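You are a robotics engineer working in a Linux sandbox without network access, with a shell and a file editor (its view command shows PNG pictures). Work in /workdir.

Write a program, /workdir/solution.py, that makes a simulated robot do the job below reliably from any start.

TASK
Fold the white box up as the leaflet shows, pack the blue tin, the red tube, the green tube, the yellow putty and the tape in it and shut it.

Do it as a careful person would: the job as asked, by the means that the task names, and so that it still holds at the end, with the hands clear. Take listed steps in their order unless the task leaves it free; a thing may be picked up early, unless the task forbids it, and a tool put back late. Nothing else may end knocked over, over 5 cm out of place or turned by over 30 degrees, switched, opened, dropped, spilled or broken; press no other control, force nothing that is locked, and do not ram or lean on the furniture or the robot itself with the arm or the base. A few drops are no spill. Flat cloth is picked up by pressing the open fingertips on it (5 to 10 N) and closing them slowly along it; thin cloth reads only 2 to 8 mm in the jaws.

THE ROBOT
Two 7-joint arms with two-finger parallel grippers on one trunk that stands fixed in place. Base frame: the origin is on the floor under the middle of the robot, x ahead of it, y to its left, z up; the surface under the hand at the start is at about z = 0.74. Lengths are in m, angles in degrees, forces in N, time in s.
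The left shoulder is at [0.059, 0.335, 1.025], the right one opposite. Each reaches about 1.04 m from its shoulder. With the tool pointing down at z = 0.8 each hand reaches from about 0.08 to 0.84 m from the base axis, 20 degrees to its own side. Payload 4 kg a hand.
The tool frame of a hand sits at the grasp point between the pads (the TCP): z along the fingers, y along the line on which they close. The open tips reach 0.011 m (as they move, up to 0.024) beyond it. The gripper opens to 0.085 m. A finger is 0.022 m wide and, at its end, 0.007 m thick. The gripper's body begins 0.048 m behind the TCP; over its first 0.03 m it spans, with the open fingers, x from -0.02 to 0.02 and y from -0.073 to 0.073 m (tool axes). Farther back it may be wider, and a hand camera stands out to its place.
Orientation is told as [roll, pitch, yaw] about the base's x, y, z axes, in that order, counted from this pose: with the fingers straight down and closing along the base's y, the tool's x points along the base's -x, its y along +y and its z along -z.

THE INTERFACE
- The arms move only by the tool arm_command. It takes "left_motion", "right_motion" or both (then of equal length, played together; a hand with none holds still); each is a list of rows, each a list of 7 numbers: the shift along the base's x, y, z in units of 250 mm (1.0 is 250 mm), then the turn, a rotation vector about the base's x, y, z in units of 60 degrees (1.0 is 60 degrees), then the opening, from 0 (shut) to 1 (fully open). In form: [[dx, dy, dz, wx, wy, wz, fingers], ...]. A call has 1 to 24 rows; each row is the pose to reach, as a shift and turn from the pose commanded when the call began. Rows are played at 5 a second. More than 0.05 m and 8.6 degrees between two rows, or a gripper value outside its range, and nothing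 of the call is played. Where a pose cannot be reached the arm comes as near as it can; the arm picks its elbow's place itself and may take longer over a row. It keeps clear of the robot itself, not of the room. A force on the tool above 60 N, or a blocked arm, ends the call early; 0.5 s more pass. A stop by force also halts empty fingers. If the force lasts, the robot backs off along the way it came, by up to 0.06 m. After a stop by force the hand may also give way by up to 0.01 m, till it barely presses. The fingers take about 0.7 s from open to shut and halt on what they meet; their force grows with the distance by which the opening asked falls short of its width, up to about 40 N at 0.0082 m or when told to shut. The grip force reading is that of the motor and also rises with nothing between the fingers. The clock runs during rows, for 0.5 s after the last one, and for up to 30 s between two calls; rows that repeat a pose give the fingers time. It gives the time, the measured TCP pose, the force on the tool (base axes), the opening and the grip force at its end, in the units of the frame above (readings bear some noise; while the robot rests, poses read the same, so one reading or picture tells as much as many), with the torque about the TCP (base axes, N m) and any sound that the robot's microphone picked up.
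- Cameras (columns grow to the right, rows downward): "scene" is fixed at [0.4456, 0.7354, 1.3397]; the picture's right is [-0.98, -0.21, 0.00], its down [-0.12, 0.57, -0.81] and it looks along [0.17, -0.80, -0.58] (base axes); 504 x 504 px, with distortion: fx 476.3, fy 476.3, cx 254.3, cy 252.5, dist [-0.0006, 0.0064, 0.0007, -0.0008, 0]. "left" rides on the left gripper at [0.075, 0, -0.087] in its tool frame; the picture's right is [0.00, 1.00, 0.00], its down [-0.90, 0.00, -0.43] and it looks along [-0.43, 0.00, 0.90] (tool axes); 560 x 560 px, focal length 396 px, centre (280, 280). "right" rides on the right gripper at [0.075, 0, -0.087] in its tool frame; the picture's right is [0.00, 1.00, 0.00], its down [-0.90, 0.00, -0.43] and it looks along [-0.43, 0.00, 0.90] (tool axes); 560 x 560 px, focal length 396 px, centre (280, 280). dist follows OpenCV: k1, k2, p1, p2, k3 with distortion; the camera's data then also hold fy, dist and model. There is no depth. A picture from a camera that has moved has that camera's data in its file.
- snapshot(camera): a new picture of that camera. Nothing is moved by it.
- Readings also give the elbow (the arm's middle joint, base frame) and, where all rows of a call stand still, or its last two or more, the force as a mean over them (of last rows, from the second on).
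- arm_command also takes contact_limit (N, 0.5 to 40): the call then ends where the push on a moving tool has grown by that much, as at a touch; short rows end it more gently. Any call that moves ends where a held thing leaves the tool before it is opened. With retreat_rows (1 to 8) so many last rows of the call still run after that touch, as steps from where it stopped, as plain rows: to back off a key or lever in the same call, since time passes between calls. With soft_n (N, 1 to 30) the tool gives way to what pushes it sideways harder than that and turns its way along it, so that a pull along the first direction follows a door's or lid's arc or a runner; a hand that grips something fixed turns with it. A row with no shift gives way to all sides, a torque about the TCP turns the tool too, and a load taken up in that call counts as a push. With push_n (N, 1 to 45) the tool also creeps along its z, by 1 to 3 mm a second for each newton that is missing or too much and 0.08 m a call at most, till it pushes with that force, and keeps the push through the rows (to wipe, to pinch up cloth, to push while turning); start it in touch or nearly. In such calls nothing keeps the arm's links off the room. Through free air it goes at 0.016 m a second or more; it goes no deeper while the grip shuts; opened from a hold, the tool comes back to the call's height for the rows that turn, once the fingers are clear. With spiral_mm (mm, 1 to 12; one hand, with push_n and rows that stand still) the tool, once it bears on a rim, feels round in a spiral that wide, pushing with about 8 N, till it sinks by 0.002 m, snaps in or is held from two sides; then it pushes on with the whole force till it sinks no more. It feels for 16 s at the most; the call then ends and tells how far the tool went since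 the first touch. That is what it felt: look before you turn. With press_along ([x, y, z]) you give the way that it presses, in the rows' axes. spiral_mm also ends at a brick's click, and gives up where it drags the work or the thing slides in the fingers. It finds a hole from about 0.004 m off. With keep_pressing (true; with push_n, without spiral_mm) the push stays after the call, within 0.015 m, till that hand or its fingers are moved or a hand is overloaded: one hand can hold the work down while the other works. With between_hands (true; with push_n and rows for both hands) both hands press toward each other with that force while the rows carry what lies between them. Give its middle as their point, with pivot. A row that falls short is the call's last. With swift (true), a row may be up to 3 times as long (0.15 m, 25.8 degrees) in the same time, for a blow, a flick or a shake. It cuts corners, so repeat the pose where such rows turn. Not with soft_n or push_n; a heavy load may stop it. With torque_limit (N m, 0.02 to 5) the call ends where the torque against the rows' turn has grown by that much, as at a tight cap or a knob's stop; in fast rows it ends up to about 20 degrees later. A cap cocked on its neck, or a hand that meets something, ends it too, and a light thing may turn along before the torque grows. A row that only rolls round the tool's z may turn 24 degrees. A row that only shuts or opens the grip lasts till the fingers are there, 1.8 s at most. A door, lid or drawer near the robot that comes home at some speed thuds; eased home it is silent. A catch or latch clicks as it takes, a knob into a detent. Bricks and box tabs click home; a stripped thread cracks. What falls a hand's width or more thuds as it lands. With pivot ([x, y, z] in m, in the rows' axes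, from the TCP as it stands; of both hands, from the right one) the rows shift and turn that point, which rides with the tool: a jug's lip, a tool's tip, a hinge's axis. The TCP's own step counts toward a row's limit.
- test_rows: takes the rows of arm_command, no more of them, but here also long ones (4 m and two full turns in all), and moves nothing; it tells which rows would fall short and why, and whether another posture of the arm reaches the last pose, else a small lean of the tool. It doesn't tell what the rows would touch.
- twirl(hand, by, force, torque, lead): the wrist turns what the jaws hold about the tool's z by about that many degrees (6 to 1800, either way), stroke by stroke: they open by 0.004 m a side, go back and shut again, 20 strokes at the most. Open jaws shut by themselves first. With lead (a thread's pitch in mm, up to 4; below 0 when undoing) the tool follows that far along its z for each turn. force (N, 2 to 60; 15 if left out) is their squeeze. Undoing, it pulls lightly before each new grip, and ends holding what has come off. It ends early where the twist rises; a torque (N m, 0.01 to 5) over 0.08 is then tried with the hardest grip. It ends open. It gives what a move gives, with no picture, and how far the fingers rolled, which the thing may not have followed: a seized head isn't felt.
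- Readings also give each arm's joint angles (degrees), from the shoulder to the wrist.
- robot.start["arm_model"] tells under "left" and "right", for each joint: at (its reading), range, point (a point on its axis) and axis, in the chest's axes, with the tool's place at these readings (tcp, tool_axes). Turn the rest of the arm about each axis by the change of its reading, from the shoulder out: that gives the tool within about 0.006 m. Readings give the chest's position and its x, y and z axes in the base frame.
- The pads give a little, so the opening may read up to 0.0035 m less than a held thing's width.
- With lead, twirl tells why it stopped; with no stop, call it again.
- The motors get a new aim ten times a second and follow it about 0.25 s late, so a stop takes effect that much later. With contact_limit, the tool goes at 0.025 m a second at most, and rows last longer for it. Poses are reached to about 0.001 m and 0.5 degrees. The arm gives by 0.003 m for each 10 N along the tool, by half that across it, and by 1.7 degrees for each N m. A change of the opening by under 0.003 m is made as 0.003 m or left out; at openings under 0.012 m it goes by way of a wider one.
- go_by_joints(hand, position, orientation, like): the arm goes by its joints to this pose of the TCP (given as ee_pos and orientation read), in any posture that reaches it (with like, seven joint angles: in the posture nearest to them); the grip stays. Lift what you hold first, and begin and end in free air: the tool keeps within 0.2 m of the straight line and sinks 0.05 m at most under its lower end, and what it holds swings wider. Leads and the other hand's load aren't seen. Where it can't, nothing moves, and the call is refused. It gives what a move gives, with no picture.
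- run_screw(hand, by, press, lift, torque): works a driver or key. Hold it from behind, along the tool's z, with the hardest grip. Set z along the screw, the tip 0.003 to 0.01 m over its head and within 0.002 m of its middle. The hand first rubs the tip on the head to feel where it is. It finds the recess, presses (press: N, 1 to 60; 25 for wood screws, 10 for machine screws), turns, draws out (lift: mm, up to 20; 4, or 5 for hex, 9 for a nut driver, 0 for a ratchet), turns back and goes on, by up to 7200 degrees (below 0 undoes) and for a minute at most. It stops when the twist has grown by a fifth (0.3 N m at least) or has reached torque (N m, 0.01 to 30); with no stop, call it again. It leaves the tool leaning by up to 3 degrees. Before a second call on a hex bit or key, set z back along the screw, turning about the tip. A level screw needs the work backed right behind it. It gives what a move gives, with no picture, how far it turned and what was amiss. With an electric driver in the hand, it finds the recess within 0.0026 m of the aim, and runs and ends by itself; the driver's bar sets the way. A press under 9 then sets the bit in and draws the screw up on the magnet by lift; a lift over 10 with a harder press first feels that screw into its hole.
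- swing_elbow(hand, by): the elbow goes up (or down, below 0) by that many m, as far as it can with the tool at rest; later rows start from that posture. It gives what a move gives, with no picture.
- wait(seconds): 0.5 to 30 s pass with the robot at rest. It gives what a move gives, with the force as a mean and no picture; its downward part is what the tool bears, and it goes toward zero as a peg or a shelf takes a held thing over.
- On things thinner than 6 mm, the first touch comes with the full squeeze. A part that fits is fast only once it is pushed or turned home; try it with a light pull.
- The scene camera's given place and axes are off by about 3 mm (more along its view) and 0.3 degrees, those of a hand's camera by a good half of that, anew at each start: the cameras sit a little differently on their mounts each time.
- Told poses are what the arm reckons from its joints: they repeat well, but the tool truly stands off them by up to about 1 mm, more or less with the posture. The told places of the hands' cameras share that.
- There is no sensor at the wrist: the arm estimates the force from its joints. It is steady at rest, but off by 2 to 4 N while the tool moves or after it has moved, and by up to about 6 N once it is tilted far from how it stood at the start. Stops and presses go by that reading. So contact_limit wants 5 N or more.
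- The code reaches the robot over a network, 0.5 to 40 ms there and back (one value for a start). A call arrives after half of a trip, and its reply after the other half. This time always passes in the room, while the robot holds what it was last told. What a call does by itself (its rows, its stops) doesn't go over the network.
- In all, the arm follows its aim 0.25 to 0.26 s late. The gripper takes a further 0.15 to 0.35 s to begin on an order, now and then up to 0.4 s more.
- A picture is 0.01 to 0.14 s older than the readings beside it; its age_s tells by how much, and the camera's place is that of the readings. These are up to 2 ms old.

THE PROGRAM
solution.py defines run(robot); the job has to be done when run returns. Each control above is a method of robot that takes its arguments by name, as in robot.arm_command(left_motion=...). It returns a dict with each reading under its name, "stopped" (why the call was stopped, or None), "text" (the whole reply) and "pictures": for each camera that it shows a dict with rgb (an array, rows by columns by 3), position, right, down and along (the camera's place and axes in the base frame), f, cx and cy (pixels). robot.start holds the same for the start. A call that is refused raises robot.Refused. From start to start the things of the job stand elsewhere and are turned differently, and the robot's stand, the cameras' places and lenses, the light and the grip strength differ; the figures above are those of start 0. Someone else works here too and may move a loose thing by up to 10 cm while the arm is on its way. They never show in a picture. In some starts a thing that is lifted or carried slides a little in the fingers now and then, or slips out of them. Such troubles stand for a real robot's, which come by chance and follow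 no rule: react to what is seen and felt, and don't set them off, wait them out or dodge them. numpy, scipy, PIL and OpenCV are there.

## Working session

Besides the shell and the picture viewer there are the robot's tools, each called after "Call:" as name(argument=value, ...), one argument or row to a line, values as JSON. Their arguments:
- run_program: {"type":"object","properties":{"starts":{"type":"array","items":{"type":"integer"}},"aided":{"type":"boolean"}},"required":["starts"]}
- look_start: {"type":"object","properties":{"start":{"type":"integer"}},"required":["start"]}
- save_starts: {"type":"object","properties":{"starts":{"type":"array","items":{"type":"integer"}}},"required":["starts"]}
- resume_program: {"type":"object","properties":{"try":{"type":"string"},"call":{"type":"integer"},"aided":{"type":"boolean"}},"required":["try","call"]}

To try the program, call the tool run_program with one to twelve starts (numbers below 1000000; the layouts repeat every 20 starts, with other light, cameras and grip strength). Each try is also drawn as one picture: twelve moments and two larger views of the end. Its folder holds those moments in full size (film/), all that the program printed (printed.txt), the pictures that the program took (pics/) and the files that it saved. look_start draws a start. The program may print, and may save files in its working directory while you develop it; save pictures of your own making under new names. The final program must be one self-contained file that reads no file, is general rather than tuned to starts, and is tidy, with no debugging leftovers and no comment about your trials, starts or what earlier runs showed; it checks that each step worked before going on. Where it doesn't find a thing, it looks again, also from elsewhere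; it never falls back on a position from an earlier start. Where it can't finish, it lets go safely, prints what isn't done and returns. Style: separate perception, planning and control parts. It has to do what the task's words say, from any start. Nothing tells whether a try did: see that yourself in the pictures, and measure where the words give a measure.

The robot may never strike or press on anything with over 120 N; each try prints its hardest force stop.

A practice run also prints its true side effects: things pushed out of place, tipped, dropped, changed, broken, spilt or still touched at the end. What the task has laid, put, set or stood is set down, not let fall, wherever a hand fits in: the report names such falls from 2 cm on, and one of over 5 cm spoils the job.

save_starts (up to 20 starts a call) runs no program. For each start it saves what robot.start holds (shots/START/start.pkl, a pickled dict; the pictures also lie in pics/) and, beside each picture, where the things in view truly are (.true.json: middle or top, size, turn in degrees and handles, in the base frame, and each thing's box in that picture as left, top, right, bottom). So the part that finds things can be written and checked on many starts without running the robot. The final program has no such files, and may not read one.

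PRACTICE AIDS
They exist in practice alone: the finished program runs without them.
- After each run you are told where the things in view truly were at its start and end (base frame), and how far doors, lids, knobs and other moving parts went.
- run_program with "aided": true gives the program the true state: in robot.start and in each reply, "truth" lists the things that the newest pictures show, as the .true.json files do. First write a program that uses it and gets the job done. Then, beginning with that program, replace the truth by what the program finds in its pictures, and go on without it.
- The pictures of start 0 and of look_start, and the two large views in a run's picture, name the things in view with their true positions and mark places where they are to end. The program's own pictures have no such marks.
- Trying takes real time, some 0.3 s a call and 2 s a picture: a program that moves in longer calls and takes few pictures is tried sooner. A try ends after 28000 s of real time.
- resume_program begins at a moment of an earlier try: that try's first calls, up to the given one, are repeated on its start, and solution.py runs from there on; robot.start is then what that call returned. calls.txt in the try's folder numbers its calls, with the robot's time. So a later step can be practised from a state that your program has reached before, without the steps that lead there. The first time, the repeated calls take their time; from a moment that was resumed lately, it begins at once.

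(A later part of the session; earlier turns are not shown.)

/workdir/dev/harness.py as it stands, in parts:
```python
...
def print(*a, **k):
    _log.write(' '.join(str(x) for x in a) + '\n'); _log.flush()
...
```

View /workdir/runs/033_start9/film.png

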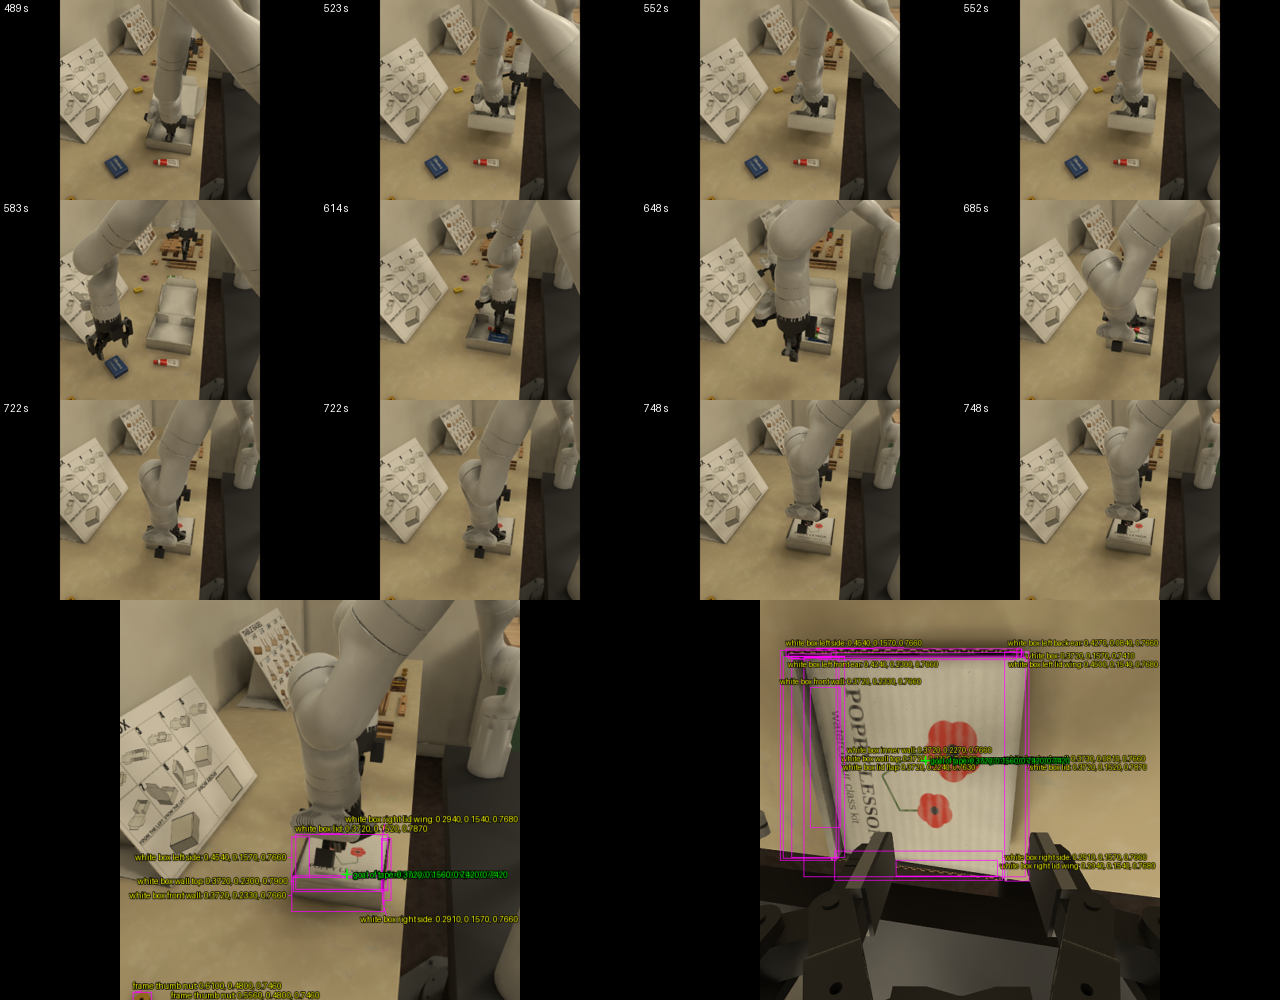

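```bash
cd /workdir; for r in 027 028 029 031 032; do echo "#### $r"; cut -c1-170 runs/${r}_start9/log.txt | head -70; done 2>/dev/null | grep -v '^   ~~' | head -130; python3 - <<'E'
import sys; sys.path.insert(0,'tmp')
print(open('tmp/truth.py').read())
E
```

```text
#### 027
begin          L[ -0 -72 19] F[-0 0 7] R[ 1 30 3] F[ 1 -1 6] FRONT=90 TOP=54 INNER=123 NFE=90 NBE=84 FS=88 FFE=90 FBE=82 box 365.1 16.9 179.1/0 t=427
[366.4  88.8  18.6 178.9   3.8  -0.4   8.9] 4.8
dz 4 w7.6      L[ 0 -72 17] F[ 0 -1 13] R[ 1 30 3] F[ 1 -1 6] FRONT=90 TOP=57 INNER=122 NFE=90 NBE=84 FS=88 FFE=90 FBE=82 box 365.1 16.9 179.1/0 t=431
dz 8 w7.6      L[ -0 -72 17] F[ 2 -2 22] R[ 1 30 3] F[ 1 -1 5] FRONT=90 TOP=58 INNER=122 NFE=90 NBE=84 FS=88 FFE=90 FBE=82 box 365.1 16.9 179.1/0 t=432
dz 12 w7.6     L[ -0 -72 17] F[ 3 -4 32] R[ 1 30 3] F[ 1 -1 5] FRONT=90 TOP=58 INNER=122 NFE=90 NBE=84 FS=88 FFE=90 FBE=82 box 365.1 16.8 179.1/0 t=434
dz 16 w7.6     L[ -0 -73 17] F[ 4 -5 38] R[ 1 30 4] F[ 1 -1 5] FRONT=90 TOP=58 INNER=121 NFE=90 NBE=84 FS=88 FFE=90 FBE=82 box 365.2 16.7 179.2/0 t=435
back           L[ -0 -73 17] F[-0 -1 10] R[ 1 30 3] F[ 1 -1 5] FRONT=90 TOP=59 INNER=121 NFE=90 NBE=84 FS=88 FFE=90 FBE=82 box 365.2 16.6 179.2/0 t=437
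open           L[ 0 -72 17] F[ 1 3 -0] R[ 1 30 3] F[ 1 -1 6] FRONT=89 TOP=50 INNER=114 NFE=90 NBE=84 FS=88 FFE=90 FBE=82 box 365.1 16.7 179.2/0 t=439
rest           L[ 1 -72 73] F[ 0 -1 -0] R[ 1 31 3] F[ 1 -2 5] FRONT=51 TOP=33 INNER=72 NFE=84 NBE=84 FS=86 FFE=85 FBE=82 box 365.2 17.3 179.4/0 t=440
#### 028
begin          L[ 0 -78 114] F[-0 -1 -1] R[ 0 31 4] F[ 1 -2 5] FRONT=50 TOP=25 INNER=67 NS=86 NFE=84 NBE=84 FS=86 FBE=82 box 364.5 17.6 179.0/0 t=415
== look call 2
== tuck_front call 2
tuck 75 90 w35/35.1 L[-41 -73 57] F[-1 -2 2] R[ 0 31 3] F[ 5 3 19] FRONT=73 TOP=27 INNER=73 NS=84 NFE=84 NBE=84 FS=85 FFE=87 FBE=82 box 364.7 17.8 179.0/0 t=421
tuck 88 100 w37/35.1 L[-41 -61 48] F[-0 -3 1] R[ 0 31 3] F[ 5 2 19] FRONT=88 TOP=29 INNER=80 NS=84 NFE=84 NBE=84 FS=85 FFE=89 FBE=82 box 364.7 17.7 179.0/0 t=422
tuck 90 130 w28/29.2 L[-42 -62 35] F[-1 -2 4] R[ 0 31 3] F[ 4 2 18] FRONT=90 TOP=32 INNER=102 NS=85 NFE=84 NBE=84 FS=85 FFE=91 FBE=82 box 364.7 17.7 179.0/0 t=424
tuck 90 160 w15/16.7 L[-42 -69 29] F[ 1 -2 14] R[ 0 31 3] F[ 4 2 18] FRONT=90 TOP=45 INNER=114 NS=87 NFE=84 NBE=84 FS=87 FFE=90 FBE=82 box 364.7 17.8 179.0/0 t=426
tuck 90 178 w7/7.6 L[-42 -73 23] F[ 2 -1 9] R[ 0 31 3] F[ 4 2 18] FRONT=90 TOP=57 INNER=123 NS=88 NFE=84 NBE=84 FS=88 FFE=90 FBE=82 box 364.6 17.7 179.0/0 t=428
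over           L[-42 -72 23] F[2 0 9] R[ 53 -71 73] F[ 1 0 -1] FRONT=90 TOP=57 INNER=122 NS=88 NFE=90 NBE=84 FS=88 FFE=90 FBE=82 box 365.0 17.7 179.2/0 t=434
press 10 w7.6  L[-42 -73 23] F[ 2 -1 8] R[ 53 -71 56] F[ 2 4 14] FRONT=90 TOP=58 INNER=122 NS=88 NFE=90 NBE=84 FS=88 FFE=90 FBE=82 box 365.0 17.7 179.2/0 t=437
press 20 w7.6  L[-42 -73 23] F[ 1 -1 8] R[ 53 -71 56] F[ 3 6 21] FRONT=90 TOP=58 INNER=121 NS=88 NFE=90 NBE=84 FS=88 FFE=90 FBE=82 box 365.0 18.0 179.0/1 t=438
press 30 w7.6  L[-42 -73 23] F[ 1 -2 8] R[ 53 -72 56] F[ 4 7 29] FRONT=90 TOP=59 INNER=121 NS=88 NFE=90 NBE=84 FS=88 FFE=90 FBE=82 box 365.0 18.0 179.0/1 t=439
press 40 w8.1  L[-42 -73 23] F[ 0 -2 9] R[ 53 -73 56] F[ 3 9 37] FRONT=90 TOP=60 INNER=120 NS=88 NFE=90 NBE=84 FS=88 FFE=90 FBE=82 box 365.0 18.0 179.0/2 t=440
off            L[-43 -72 23] F[ 0 0 10] R[ 53 -70 73] F[ 1 -0 -2] FRONT=90 TOP=59 INNER=120 NS=88 NFE=90 NBE=84 FS=88 FFE=90 FBE=82 box 364.7 17.7 178.9/0 t=441
open           L[-43 -65 24] F[0 1 1] R[ 53 -64 73] F[ 1 -0 -2] FRONT=88 TOP=46 INNER=106 NS=88 NFE=90 NBE=84 FS=88 FFE=90 FBE=82 box 365.6 24.0 179.6/0 t=443
rest           L[-36 -63 74] F[ 0 -1 -1] R[ 59 -57 73] F[ 1 -0 -2] FRONT=88 TOP=45 INNER=104 NS=88 NFE=89 NBE=84 FS=88 FFE=89 FBE=82 box 370.0 29.0 178.0/14 t=445
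== end call 22
#### 029
begin          L[-42 -72 24] F[2 0 9] R[ 53 -71 73] F[ 1 0 -1] FRONT=90 TOP=57 INNER=122 NS=88 NFE=90 NBE=84 FS=88 FFE=90 FBE=82 box 365.0 17.7 179.2/0 t=434
loose 13.2     L[-42 -70 22] F[-2 0 1] R[ 53 -70 73] F[ 1 1 -1] FRONT=90 TOP=51 INNER=119 NS=88 NFE=90 NBE=84 FS=88 FFE=90 FBE=82 box 364.8 18.6 179.4/0 t=436
press 10 w13.2 L[-42 -70 22] F[-2 -1 0] R[ 52 -70 57] F[ 2 2 13] FRONT=90 TOP=55 INNER=115 NS=88 NFE=90 NBE=84 FS=88 FFE=90 FBE=82 box 365.0 19.0 179.0/1 t=438
press 20 w13.2 L[-43 -71 22] F[-3 -2 -1] R[ 51 -71 55] F[ 3 4 18] FRONT=89 TOP=72 INNER=100 BACK=-1 NS=88 NFE=90 NBE=84 FS=88 FFE=90 FBE=82 box 364.0 18.0 179.0/1 t=439
press 30 w13.5 L[-43 -71 21] F[-3 -2 -0] R[ 51 -72 55] F[ 4 6 24] FRONT=89 TOP=76 INNER=96 BACK=-1 NS=88 NFE=90 NBE=84 FS=88 FFE=90 FBE=82 box 364.0 18.0 179.0/2 t=440
press 40 w14.0 L[-43 -72 22] F[-3 -3 1] R[ 51 -73 55] F[ 5 7 32] FRONT=89 TOP=76 INNER=96 BACK=-1 NS=88 NFE=90 NBE=84 FS=88 FFE=90 FBE=82 box 364.0 18.0 179.0/2 t=441
pinch 8.4      L[-43 -73 21] F[-4 -1 1] R[ 51 -71 54] F[ 5 8 32] FRONT=90 TOP=78 INNER=102 BACK=-1 NS=89 NFE=90 NBE=84 FS=89 FFE=90 FBE=82 box 364.0 18.0 179.0/1 t=443
   !! heard: click, click
loose          L[-41 -74 21] F[-1 -2 -0] R[ 52 -73 52] F[ 4 3 24] FRONT=90 TOP=90 INNER=91 BACK=-3 NS=89 NFE=90 NBE=84 FS=89 FFE=90 FBE=82 box 364.0 18.0 178.0/6 t=444
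off            L[-41 -73 21] F[-0 -0 0] R[ 51 -69 75] F[ 2 0 -4] FRONT=89 TOP=88 INNER=91 NS=89 NFE=90 NBE=84 FS=89 FFE=90 FBE=82 box 363.8 18.0 178.1/0 t=446
open           L[-42 -73 21] F[-0 -0 0] R[ 51 -69 75] F[ 2 0 -4] FRONT=89 TOP=88 INNER=91 NS=89 NFE=90 NBE=84 FS=89 FFE=90 FBE=82 box 363.8 18.0 178.1/0 t=447
#### 031
begin          L[-43 -74 22] F[-1 -1 1] R[ 52 -69 67] F[-0 1 -2] FRONT=89 TOP=90 INNER=89 NS=89 NFE=90 NBE=84 FS=89 FFE=90 FBE=82 box 361.0 17.3 176.4/0 t=442
== shift_tray call 0
shifted        L[-42 -72 74] F[ 0 0 -1] R[ 42 337 75] F[ 0 -0 -2] FRONT=89 TOP=88 INNER=91 FLAP=16 NS=89 NFE=90 NBE=84 NW=34 FS=89 FFE=90 FBE=82 FW=22 box 370.5 155.8 180
== look call 6
== fold_back call 6
back wall      L[ 0 10 3] F[ 1 0 24] R[ 1 10 218] F[ 2 1 -1] FRONT=89 TOP=88 INNER=91 BACK=80 LID=7 FLAP=28 NS=89 NFE=90 NBE=89 NW=34 FS=89 FFE=90 FBE=89 FW=22 box 371.0 
rest           L[ 1 10 75] F[-1 1 -0] R[ 2 271 132] F[ 2 -2 0] FRONT=89 TOP=88 INNER=91 BACK=52 LID=7 FLAP=22 NS=89 NFE=90 NBE=84 NW=34 FS=89 FFE=90 FBE=84 FW=22 box 371.
== look call 22
== fold_lid_flaps call 22
pressed        L[ -1 127 3] F[ 3 -1 23] R[ 1 259 132] F[ 2 -2 0] FRONT=89 TOP=88 INNER=91 BACK=26 LID=6 FLAP=22 NS=89 NFE=90 NBE=84 NW=34 FS=89 FFE=90 FBE=83 FW=22 box 37
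near wing      L[ -0 127 3] F[ 3 -1 23] R[ 61 196 30] F[ 2 0 -0] FRONT=89 TOP=88 INNER=91 BACK=26 LID=6 FLAP=22 NS=89 NFE=90 NBE=84 NW=34 FS=89 FFE=90 FBE=83 FW=22 box 37
  rest         L[ -0 127 3] F[ 2 -1 23] R[101 194 75] F[ 2 0 -2] FRONT=89 TOP=88 INNER=91 BACK=26 LID=6 FLAP=22 NS=89 NFE=90 NBE=84 NW=34 FS=89 FFE=90 FBE=83 FW=22 box 37
far wing       L[ -0 127 3] F[ 2 -1 23] R[-63 210 35] F[0 2 0] FRONT=89 TOP=88 INNER=91 BACK=26 LID=6 FLAP=22 NS=89 NFE=90 NBE=84 NW=34 FS=89 FFE=90 FBE=83 FW=28 box 372.
  rest         L[ -0 127 3] F[ 2 -0 23] R[-101 209 75] F[-0 -1 -3] FRONT=89 TOP=88 INNER=91 BACK=26 LID=6 FLAP=22 NS=89 NFE=90 NBE=84 NW=34 FS=89 FFE=90 FBE=83 FW=28 box 
flap           L[ -0 128 3] F[ 2 -2 22] R[ -0 224 58] F[2 1 1] FRONT=89 TOP=88 INNER=91 BACK=25 LID=4 FLAP=48 NS=89 NFE=90 NBE=84 NW=34 FS=89 FFE=90 FBE=83 FW=28 box 372.
rest           L[ 1 90 69] F[ 0 2 -1] R[ 1 341 76] F[ 1 -0 -1] FRONT=89 TOP=88 INNER=91 BACK=24 LID=7 FLAP=48 NS=89 NFE=90 NBE=84 NW=34 FS=89 FFE=90 FBE=82 FW=28 box 371.
== look call 48
== pack call 48
blue tin width 50.0 37.7
blue tin       L[ 29 -19 6] F[-2 -0 3] R[ -7 406 230] F[ 0 -1 -1] FRONT=89 TOP=88 INNER=91 BACK=24 LID=7 FLAP=48 NS=89 NFE=90 NBE=84 NW=34 FS=89 FFE=90 FBE=82 FW=28 box 3
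red tube width 24.8 36.6
red tube       L[24 36 8] F[ 0 -1 9] R[ -7 406 230] F[-1 -0 -2] FRONT=89 TOP=88 INNER=91 BACK=24 LID=7 FLAP=48 NS=89 NFE=90 NBE=84 NW=34 FS=89 FFE=90 FBE=82 FW=28 box 372
green tube width 24.0 36.7
green tube     L[ -9 -244 230] F[-0 -0 0] R[ 24 -19 25] F[ 1 -1 1] FRONT=89 TOP=88 INNER=91 BACK=24 LID=7 FLAP=48 NS=89 NFE=90 NBE=84 NW=34 FS=89 FFE=90 FBE=82 FW=28 box 
yellow putty width 32.099999999999994 38.0
yellow putty   L[ -9 -244 230] F[-0 1 0] R[-47 34 6] F[-1 -1 1] FRONT=89 TOP=88 INNER=91 BACK=24 LID=7 FLAP=48 NS=89 NFE=90 NBE=84 NW=34 FS=89 FFE=90 FBE=82 FW=28 box 372
tape width 44.3 34.3
tape           L[ -9 -244 230] F[ 0 1 -1] R[-44 -21 6] F[-1 -1 1] FRONT=89 TOP=88 INNER=91 BACK=24 LID=7 FLAP=48 NS=89 NFE=90 NBE=84 NW=34 FS=89 FFE=90 FBE=82 FW=28 box 3
== look call 118
== shut_lid call 118
stop           L[ 0 -86 29] F[-1 -1 1] R[ 1 231 87] F[ 0 1 -0] FRONT=89 TOP=88 INNER=91 BACK=24 LID=6 FLAP=47 NS=89 NFE=90 NBE=84 NW=34 FS=89 FFE=90 FBE=82 FW=28 box 372.
lid 90 0       L[ 0 -86 29] F[-1 -2 0] R[ -0 83 154] F[ 1 -0 -2] FRONT=89 TOP=88 INNER=91 BACK=24 LID=6 FLAP=47 NS=89 NFE=90 NBE=84 NW=34 FS=89 FFE=90 FBE=82 FW=28 box 37
lid 90 15      L[ 0 -86 29] F[-1 -2 0] R[ -0 57 137] F[ 1 -0 -1] FRONT=89 TOP=88 INNER=91 BACK=20 LID=6 FLAP=47 NS=89 NFE=90 NBE=84 NW=34 FS=89 FFE=90 FBE=82 FW=28 box 37
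lid 90 32      L[ 0 -86 29] F[-1 -2 0] R[ 0 41 110] F[ 1 -1 -1] FRONT=89 TOP=88 INNER=91 BACK=20 LID=6 FLAP=47 NS=89 NFE=90 NBE=84 NW=34 FS=89 FFE=90 FBE=82 FW=28 box 372
lid 90 45      L[ 0 -86 29] F[-1 -2 0] R[-0 35 93] F[ 1 -1 -0] FRONT=89 TOP=88 INNER=91 BACK=20 LID=6 FLAP=47 NS=89 NFE=90 NBE=84 NW=34 FS=89 FFE=90 FBE=82 FW=28 box 372.
lid 90 58      L[ 0 -86 29] F[-1 -2 0] R[-0 25 82] F[ 2 1 -1] FRONT=89 TOP=88 INNER=91 BACK=20 LID=6 FLAP=47 NS=89 NFE=90 NBE=84 NW=34 FS=89 FFE=90 FBE=82 FW=28 box 372.2
ready          L[ 0 -131 93] F[ 1 -0 0] R[-0 22 71] F[2 0 1] FRONT=89 TOP=88 INNER=91 BACK=20 LID=6 FLAP=47 NS=89 NFE=90 NBE=84 NW=34 FS=89 FFE=90 FBE=82 FW=28 box 372.2 
flap           L[ -0 -67 73] F[ 1 -0 0] R[-0 22 71] F[2 0 1] FRONT=89 TOP=88 INNER=91 BACK=20 LID=6 FLAP=47 NS=89 NFE=90 NBE=84 NW=34 FS=89 FFE=90 FBE=82 FW=28 box 372.2 
in 74          L[ 0 -69 65] F[-0 -1 1] R[ 0 20 67] F[ 3 0 -0] FRONT=89 TOP=88 INNER=91 BACK=20 LID=6 FLAP=47 NS=89 NFE=90 NBE=84 NW=34 FS=89 FFE=90 FBE=82 FW=28 box 372.2
in 78          L[ 1 -71 57] F[-0 -1 -0] R[-0 19 63] F[ 1 -0 1] FRONT=89 TOP=88 INNER=91 BACK=20 LID=6 FLAP=47 NS=89 NFE=90 NBE=84 NW=34 FS=89 FFE=90 FBE=82 FW=28 box 372.
in 80          L[ -0 -71 56] F[-0 -1 0] R[-0 19 61] F[ 1 -0 1] FRONT=89 TOP=88 INNER=91 BACK=20 LID=6 FLAP=47 NS=89 NFE=90 NBE=84 NW=34 FS=89 FFE=90 FBE=82 FW=28 box 372.
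flap free      L[ 1 -107 61] F[-0 1 -0] R[-0 19 61] F[ 1 -0 1] FRONT=89 TOP=88 INNER=91 BACK=20 LID=6 FLAP=47 NS=89 NFE=90 NBE=84 NW=34 FS=89 FFE=90 FBE=82 FW=28 box 372.
shut 86        L[ 1 -106 61] F[-0 1 -0] R[ 0 18 58] F[ 2 0 -0] FRONT=89 TOP=88 INNER=91 BACK=20 LID=6 FLAP=47 NS=89 NFE=90 NBE=84 NW=34 FS=89 FFE=90 FBE=82 FW=28 box 372.
shut 92        L[ 1 -106 61] F[-0 1 -0] R[-1 18 52] F[ 0 -1 1] FRONT=89 TOP=88 INNER=91 BACK=20 LID=6 FLAP=47 NS=89 NFE=90 NBE=84 NW=34 FS=89 FFE=90 FBE=82 FW=28 box 372.
shut 96        L[ 1 -106 61] F[-0 1 -0] R[-0 18 48] F[ 0 -1 1] FRONT=89 TOP=88 INNER=91 BACK=20 LID=6 FLAP=47 NS=89 NFE=90 NBE=84 NW=34 FS=89 FFE=90 FBE=82 FW=28 box 372.
shut 100       L[ 1 -106 61] F[-0 1 -0] R[-0 18 44] F[ 1 -0 0] FRONT=89 TOP=88 INNER=91 BACK=20 LID=6 FLAP=47 NS=89 NFE=90 NBE=84 NW=34 FS=89 FFE=90 FBE=82 FW=28 box 372.
rest           L[ 1 -106 120] F[-1 1 0] R[ 0 18 120] F[ 0 0 -2] FRONT=89 TOP=88 INNER=91 BACK=20 LID=6 FLAP=47 NS=89 NFE=90 NBE=84 NW=34 FS=89 FFE=90 FBE=82 FW=28 box 372
rest           L[ 1 -106 120] F[-1 1 -0] R[ 0 18 120] F[ 0 0 -1] FRONT=89 TOP=88 INNER=91 BACK=20 LID=6 FLAP=47 NS=89 NFE=90 NBE=84 NW=34 FS=89 FFE=90 FBE=82 FW=28 box 37
== end call 144
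#### 032
begin          L[ 1 10 75] F[-1 1 -0] R[ 3 271 131] F[ 2 -2 0] FRONT=89 TOP=88 INNER=91 BACK=28 LID=9 FLAP=22 NS=89 NBE=84 FS=89 FFE=90 FBE=84 box 371.3 155.8 180.4/0 t=4
== fold_lid_flaps call 0
pressed        L[ -2 127 3] F[ 3 -2 20] R[ 1 259 132] F[ 1 -1 -0] FRONT=89 TOP=88 INNER=91 BACK=26 LID=6 FLAP=22 NS=89 NBE=84 FS=89 FFE=90 FBE=83 FW=22 box 371.0 144.0 18
near wing      L[ -2 127 3] F[ 2 -1 20] R[ 60 198 18] F[3 2 2] FRONT=89 TOP=88 INNER=91 BACK=26 LID=6 FLAP=22 NS=89 NBE=84 NW=147 FS=89 FFE=90 FBE=83 FW=22 box 371.0 144.
  rest         L[ -1 127 3] F[ 2 -1 21] R[101 199 75] F[ 2 2 -1] FRONT=89 TOP=88 INNER=91 BACK=26 LID=6 FLAP=22 NS=89 NBE=84 NW=88 FS=89 FFE=90 FBE=83 FW=22 box 372.0 144
far wing       L[ -1 127 3] F[ 2 -1 20] R[-63 212 22] F[-0 -2 2] FRONT=89 TOP=88 INNER=91 BACK=26 LID=6 FLAP=22 NS=89 NBE=84 NW=88 FS=89 FFE=90 FBE=83 FW=143 box 372.0 14
  rest         L[ -1 127 3] F[ 2 -1 20] R[-102 213 75] F[ 1 0 -1] FRONT=89 TOP=88 INNER=91 BACK=26 LID=6 FLAP=22 NS=89 NBE=84 NW=88 FS=89 FFE=90 FBE=83 FW=85 box 372.0 14
flap           L[ -1 128 3] F[ 2 -0 19] R[ -1 230 40] F[ 1 4 -1] FRONT=89 TOP=88 INNER=91 BACK=26 LID=6 FLAP=103 NS=89 NBE=84 NW=88 FS=89 FFE=90 FBE=83 FW=85 box 372.0 14
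rest           L[ 1 89 69] F[-0 0 -1] R[ 0 340 74] F[ 1 -1 -1] FRONT=89 TOP=88 INNER=91 BACK=24 LID=7 FLAP=52 NS=89 NBE=84 NW=88 FS=89 FFE=90 FBE=82 FW=85 box 372.0 155.6
== look call 26
== pack call 26
blue tin width 50.0 38.0
blue tin       L[ 29 -19 6] F[-2 0 4] R[ -7 406 149] F[1 1 0] FRONT=89 TOP=88 INNER=91 BACK=24 LID=7 FLAP=52 NS=89 NBE=84 NW=88 FS=89 FFE=90 FBE=82 FW=85 box 372.2 155.8 
red tube width 24.299999999999997 35.9
red tube       L[24 36 8] F[-0 -0 7] R[ -7 406 149] F[ 1 0 -1] FRONT=89 TOP=88 INNER=91 BACK=24 LID=7 FLAP=52 NS=89 NBE=84 NW=88 FS=89 FFE=90 FBE=82 FW=85 box 372.2 155.8
green tube width 24.299999999999997 37.8
green tube     L[ -9 -244 150] F[-1 0 -1] R[ 25 -19 24] F[-0 1 2] FRONT=89 TOP=88 INNER=91 BACK=24 LID=7 FLAP=52 NS=89 NBE=84 NW=88 FS=89 FFE=90 FBE=82 FW=85 box 372.2 15
yellow putty width 32.099999999999994 37.9
yellow putty   L[ -9 -244 150] F[-2 0 -2] R[-46 34 7] F[-0 -1 4] FRONT=89 TOP=88 INNER=91 BACK=24 LID=7 FLAP=52 NS=89 NBE=84 NW=88 FS=89 FFE=90 FBE=82 FW=85 box 372.2 155
tape width 44.8 36.3
tape           L[ -9 -244 150] F[-2 1 0] R[-43 -21 5] F[-0 1 3] FRONT=89 TOP=88 INNER=91 BACK=24 LID=7 FLAP=52 NS=89 NBE=84 NW=88 FS=89 FFE=90 FBE=82 FW=85 box 372.2 155.
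== look call 96
== shut_lid call 96
stop           L[ 0 -86 30] F[ 1 -0 0] R[ 1 249 5] F[1 0 0] FRONT=89 TOP=88 INNER=91 BACK=24 LID=7 FLAP=52 NS=89 NBE=84 NW=88 FS=89 FFE=90 FBE=82 FW=85 box 372.3 156.3 18
lid 50 0       L[ -0 -86 30] F[1 0 0] R[ 0 196 121] F[ 2 2 -2] FRONT=89 TOP=88 INNER=91 BACK=24 LID=13 FLAP=52 NS=89 NBE=84 NW=88 FS=89 FFE=90 FBE=82 FW=85 box 372.3 156.
lid 90 0       L[ 0 -85 30] F[1 0 0] R[ -0 83 155] F[ 1 1 -1] FRONT=89 TOP=88 INNER=91 BACK=24 LID=19 FLAP=52 NS=89 NBE=84 NW=88 FS=89 FFE=90 FBE=82 FW=85 box 372.2 156.9
lid 90 15      L[ 0 -85 30] F[2 0 1] R[ -0 58 137] F[2 1 0] FRONT=89 TOP=88 INNER=91 BACK=24 LID=21 FLAP=52 NS=89 NBE=84 NW=88 FS=89 FFE=90 FBE=82 FW=85 box 372.2 156.9 1
lid 90 32      L[ -0 -86 30] F[1 0 1] R[ -0 42 110] F[1 1 1] FRONT=89 TOP=88 INNER=91 BACK=90 LID=31 FLAP=52 NS=89 NBE=84 NW=88 FS=89 FFE=90 FBE=82 FW=85 box 372.3 156.3 
lid 90 45      L[ -0 -86 30] F[1 0 1] R[-0 35 93] F[1 0 2] FRONT=89 TOP=88 INNER=91 BACK=90 LID=44 FLAP=52 NS=89 NBE=84 NW=88 FS=89 FFE=90 FBE=82 FW=85 box 372.1 156.6 18
lid 90 58      L[ -0 -86 30] F[ 1 -1 1] R[-0 26 83] F[2 1 2] FRONT=89 TOP=88 INNER=91 BACK=90 LID=56 FLAP=52 NS=89 NBE=84 NW=88 FS=89 FFE=90 FBE=82 FW=87 box 372.3 156.7 
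ready          L[ 1 -130 93] F[ 1 0 -0] R[-0 22 71] F[1 1 1] FRONT=89 TOP=88 INNER=91 BACK=90 LID=68 FLAP=52 NS=89 NBE=90 NW=88 FS=89 FFE=90 FBE=90 FW=87 box 372.3 157.0 
flap           L[ -0 -79 73] F[-0 -1 1] R[-0 10 71] F[ 2 0 -1] FRONT=89 TOP=88 INNER=91 BACK=86 LID=78 FLAP=62 NS=89 NBE=90 NW=88 FS=89 FFE=90 FBE=90 FW=87 box 372.0 144.
in 74          L[ 0 -82 66] F[ 1 -0 0] R[ 0 8 68] F[3 0 1] FRONT=89 TOP=88 INNER=91 BACK=87 LID=81 FLAP=60 NS=89 NBE=90 NW=88 FS=89 FFE=90 FBE=90 FW=87 box 372.0 144.1 18
in 78          L[ 0 -83 57] F[ 0 -1 1] R[-0 7 64] F[2 1 1] FRONT=89 TOP=88 INNER=91 BACK=87 LID=84 FLAP=60 NS=89 NBE=90 NW=88 FS=89 FFE=90 FBE=90 FW=88 box 372.0 144.2 18
in 80          L[ 0 -84 56] F[-1 0 1] R[-1 7 61] F[ 2 -0 2] FRONT=89 TOP=88 INNER=91 BACK=87 LID=85 FLAP=53 NS=89 NBE=90 NW=88 FS=89 FFE=90 FBE=90 FW=88 box 372.0 144.2 1
flap free      L[ -0 -119 61] F[ 1 1 -1] R[-1 7 61] F[2 0 1] FRONT=89 TOP=88 INNER=91 BACK=87 LID=85 FLAP=53 NS=89 NBE=90 NW=88 FS=89 FFE=90 FBE=90 FW=88 box 372.0 144.2 
shut 86        L[ 0 -119 61] F[ 0 2 -1] R[-1 6 58] F[ 1 -1 2] FRONT=89 TOP=88 INNER=91 BACK=88 LID=87 FLAP=46 NS=89 NBE=90 NW=88 FS=89 FFE=90 FBE=89 FW=88 box 372.0 143.9
shut 92        L[ 0 -119 61] F[ 1 2 -1] R[-1 4 55] F[ 2 -0 6] FRONT=89 TOP=88 INNER=91 BACK=89 LID=88 FLAP=30 NS=89 NBE=90 NW=88 FS=89 FFE=90 FBE=90 FW=88 box 372.0 144.0
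shut 96        L[ 0 -119 61] F[ 1 1 -1] R[-1 4 54] F[ 2 -1 10] FRONT=89 TOP=88 INNER=91 BACK=89 LID=89 FLAP=20 NS=89 NBE=90 NW=88 FS=89 FFE=90 FBE=90 FW=88 box 372.0 143.
import json, numpy as np, pickle
def load(i):
    T={}
    for c in ['scene','left','right']:
        for t in json.load(open(f'/workdir/shots/{i}/pics/000_{c}.true.json'))['things']:
            T[t['name']]=t
    return T
if __name__=='__main__':
    allp={}
    for i in range(20):
        T=load(i)
        d=pickle.load(open(f'/workdir/shots/{i}/start.pkl','rb'))
        b=T['white box']
        print(i,'box',b['centre'],b['size'],b['yaw'],'L',d['left_ee_pos'],'R',d['right_ee_pos'])
        print('    ',' | '.join(f"{n} {T[n]['centre'][:2]} {T[n]['yaw']}" for n in ['blue tin','red tube','green tube','yellow putty','tape'] if n in T), [n for n in T if not n.startswith('white box') and n not in ['blue tin','red tube','green tube','yellow putty','tape']])
        a=np.radians(b['yaw']); R=np.array([[np.cos(a),-np.sin(a),0],[np.sin(a),np.cos(a),0],[0,0,1]])
        for n,t in T.items():
            if 'pivot' in t:
                c=np.array(b['centre'])
                allp.setdefault(n,[]).append(np.r_[R.T@(t['centre']-c),R.T@(t['pivot']-c),R.T@t['axis'],t['shut_open'], R.T@(t['handles'][0]-c) if 'handles' in t else [0,0,0]])
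    np.set_printoptions(precision=4,suppress=True,linewidth=200)
    for n,v in allp.items():
        print(n,len(v)); print('   ',np.mean(v,0)); print('   ',np.std(v,0))
```

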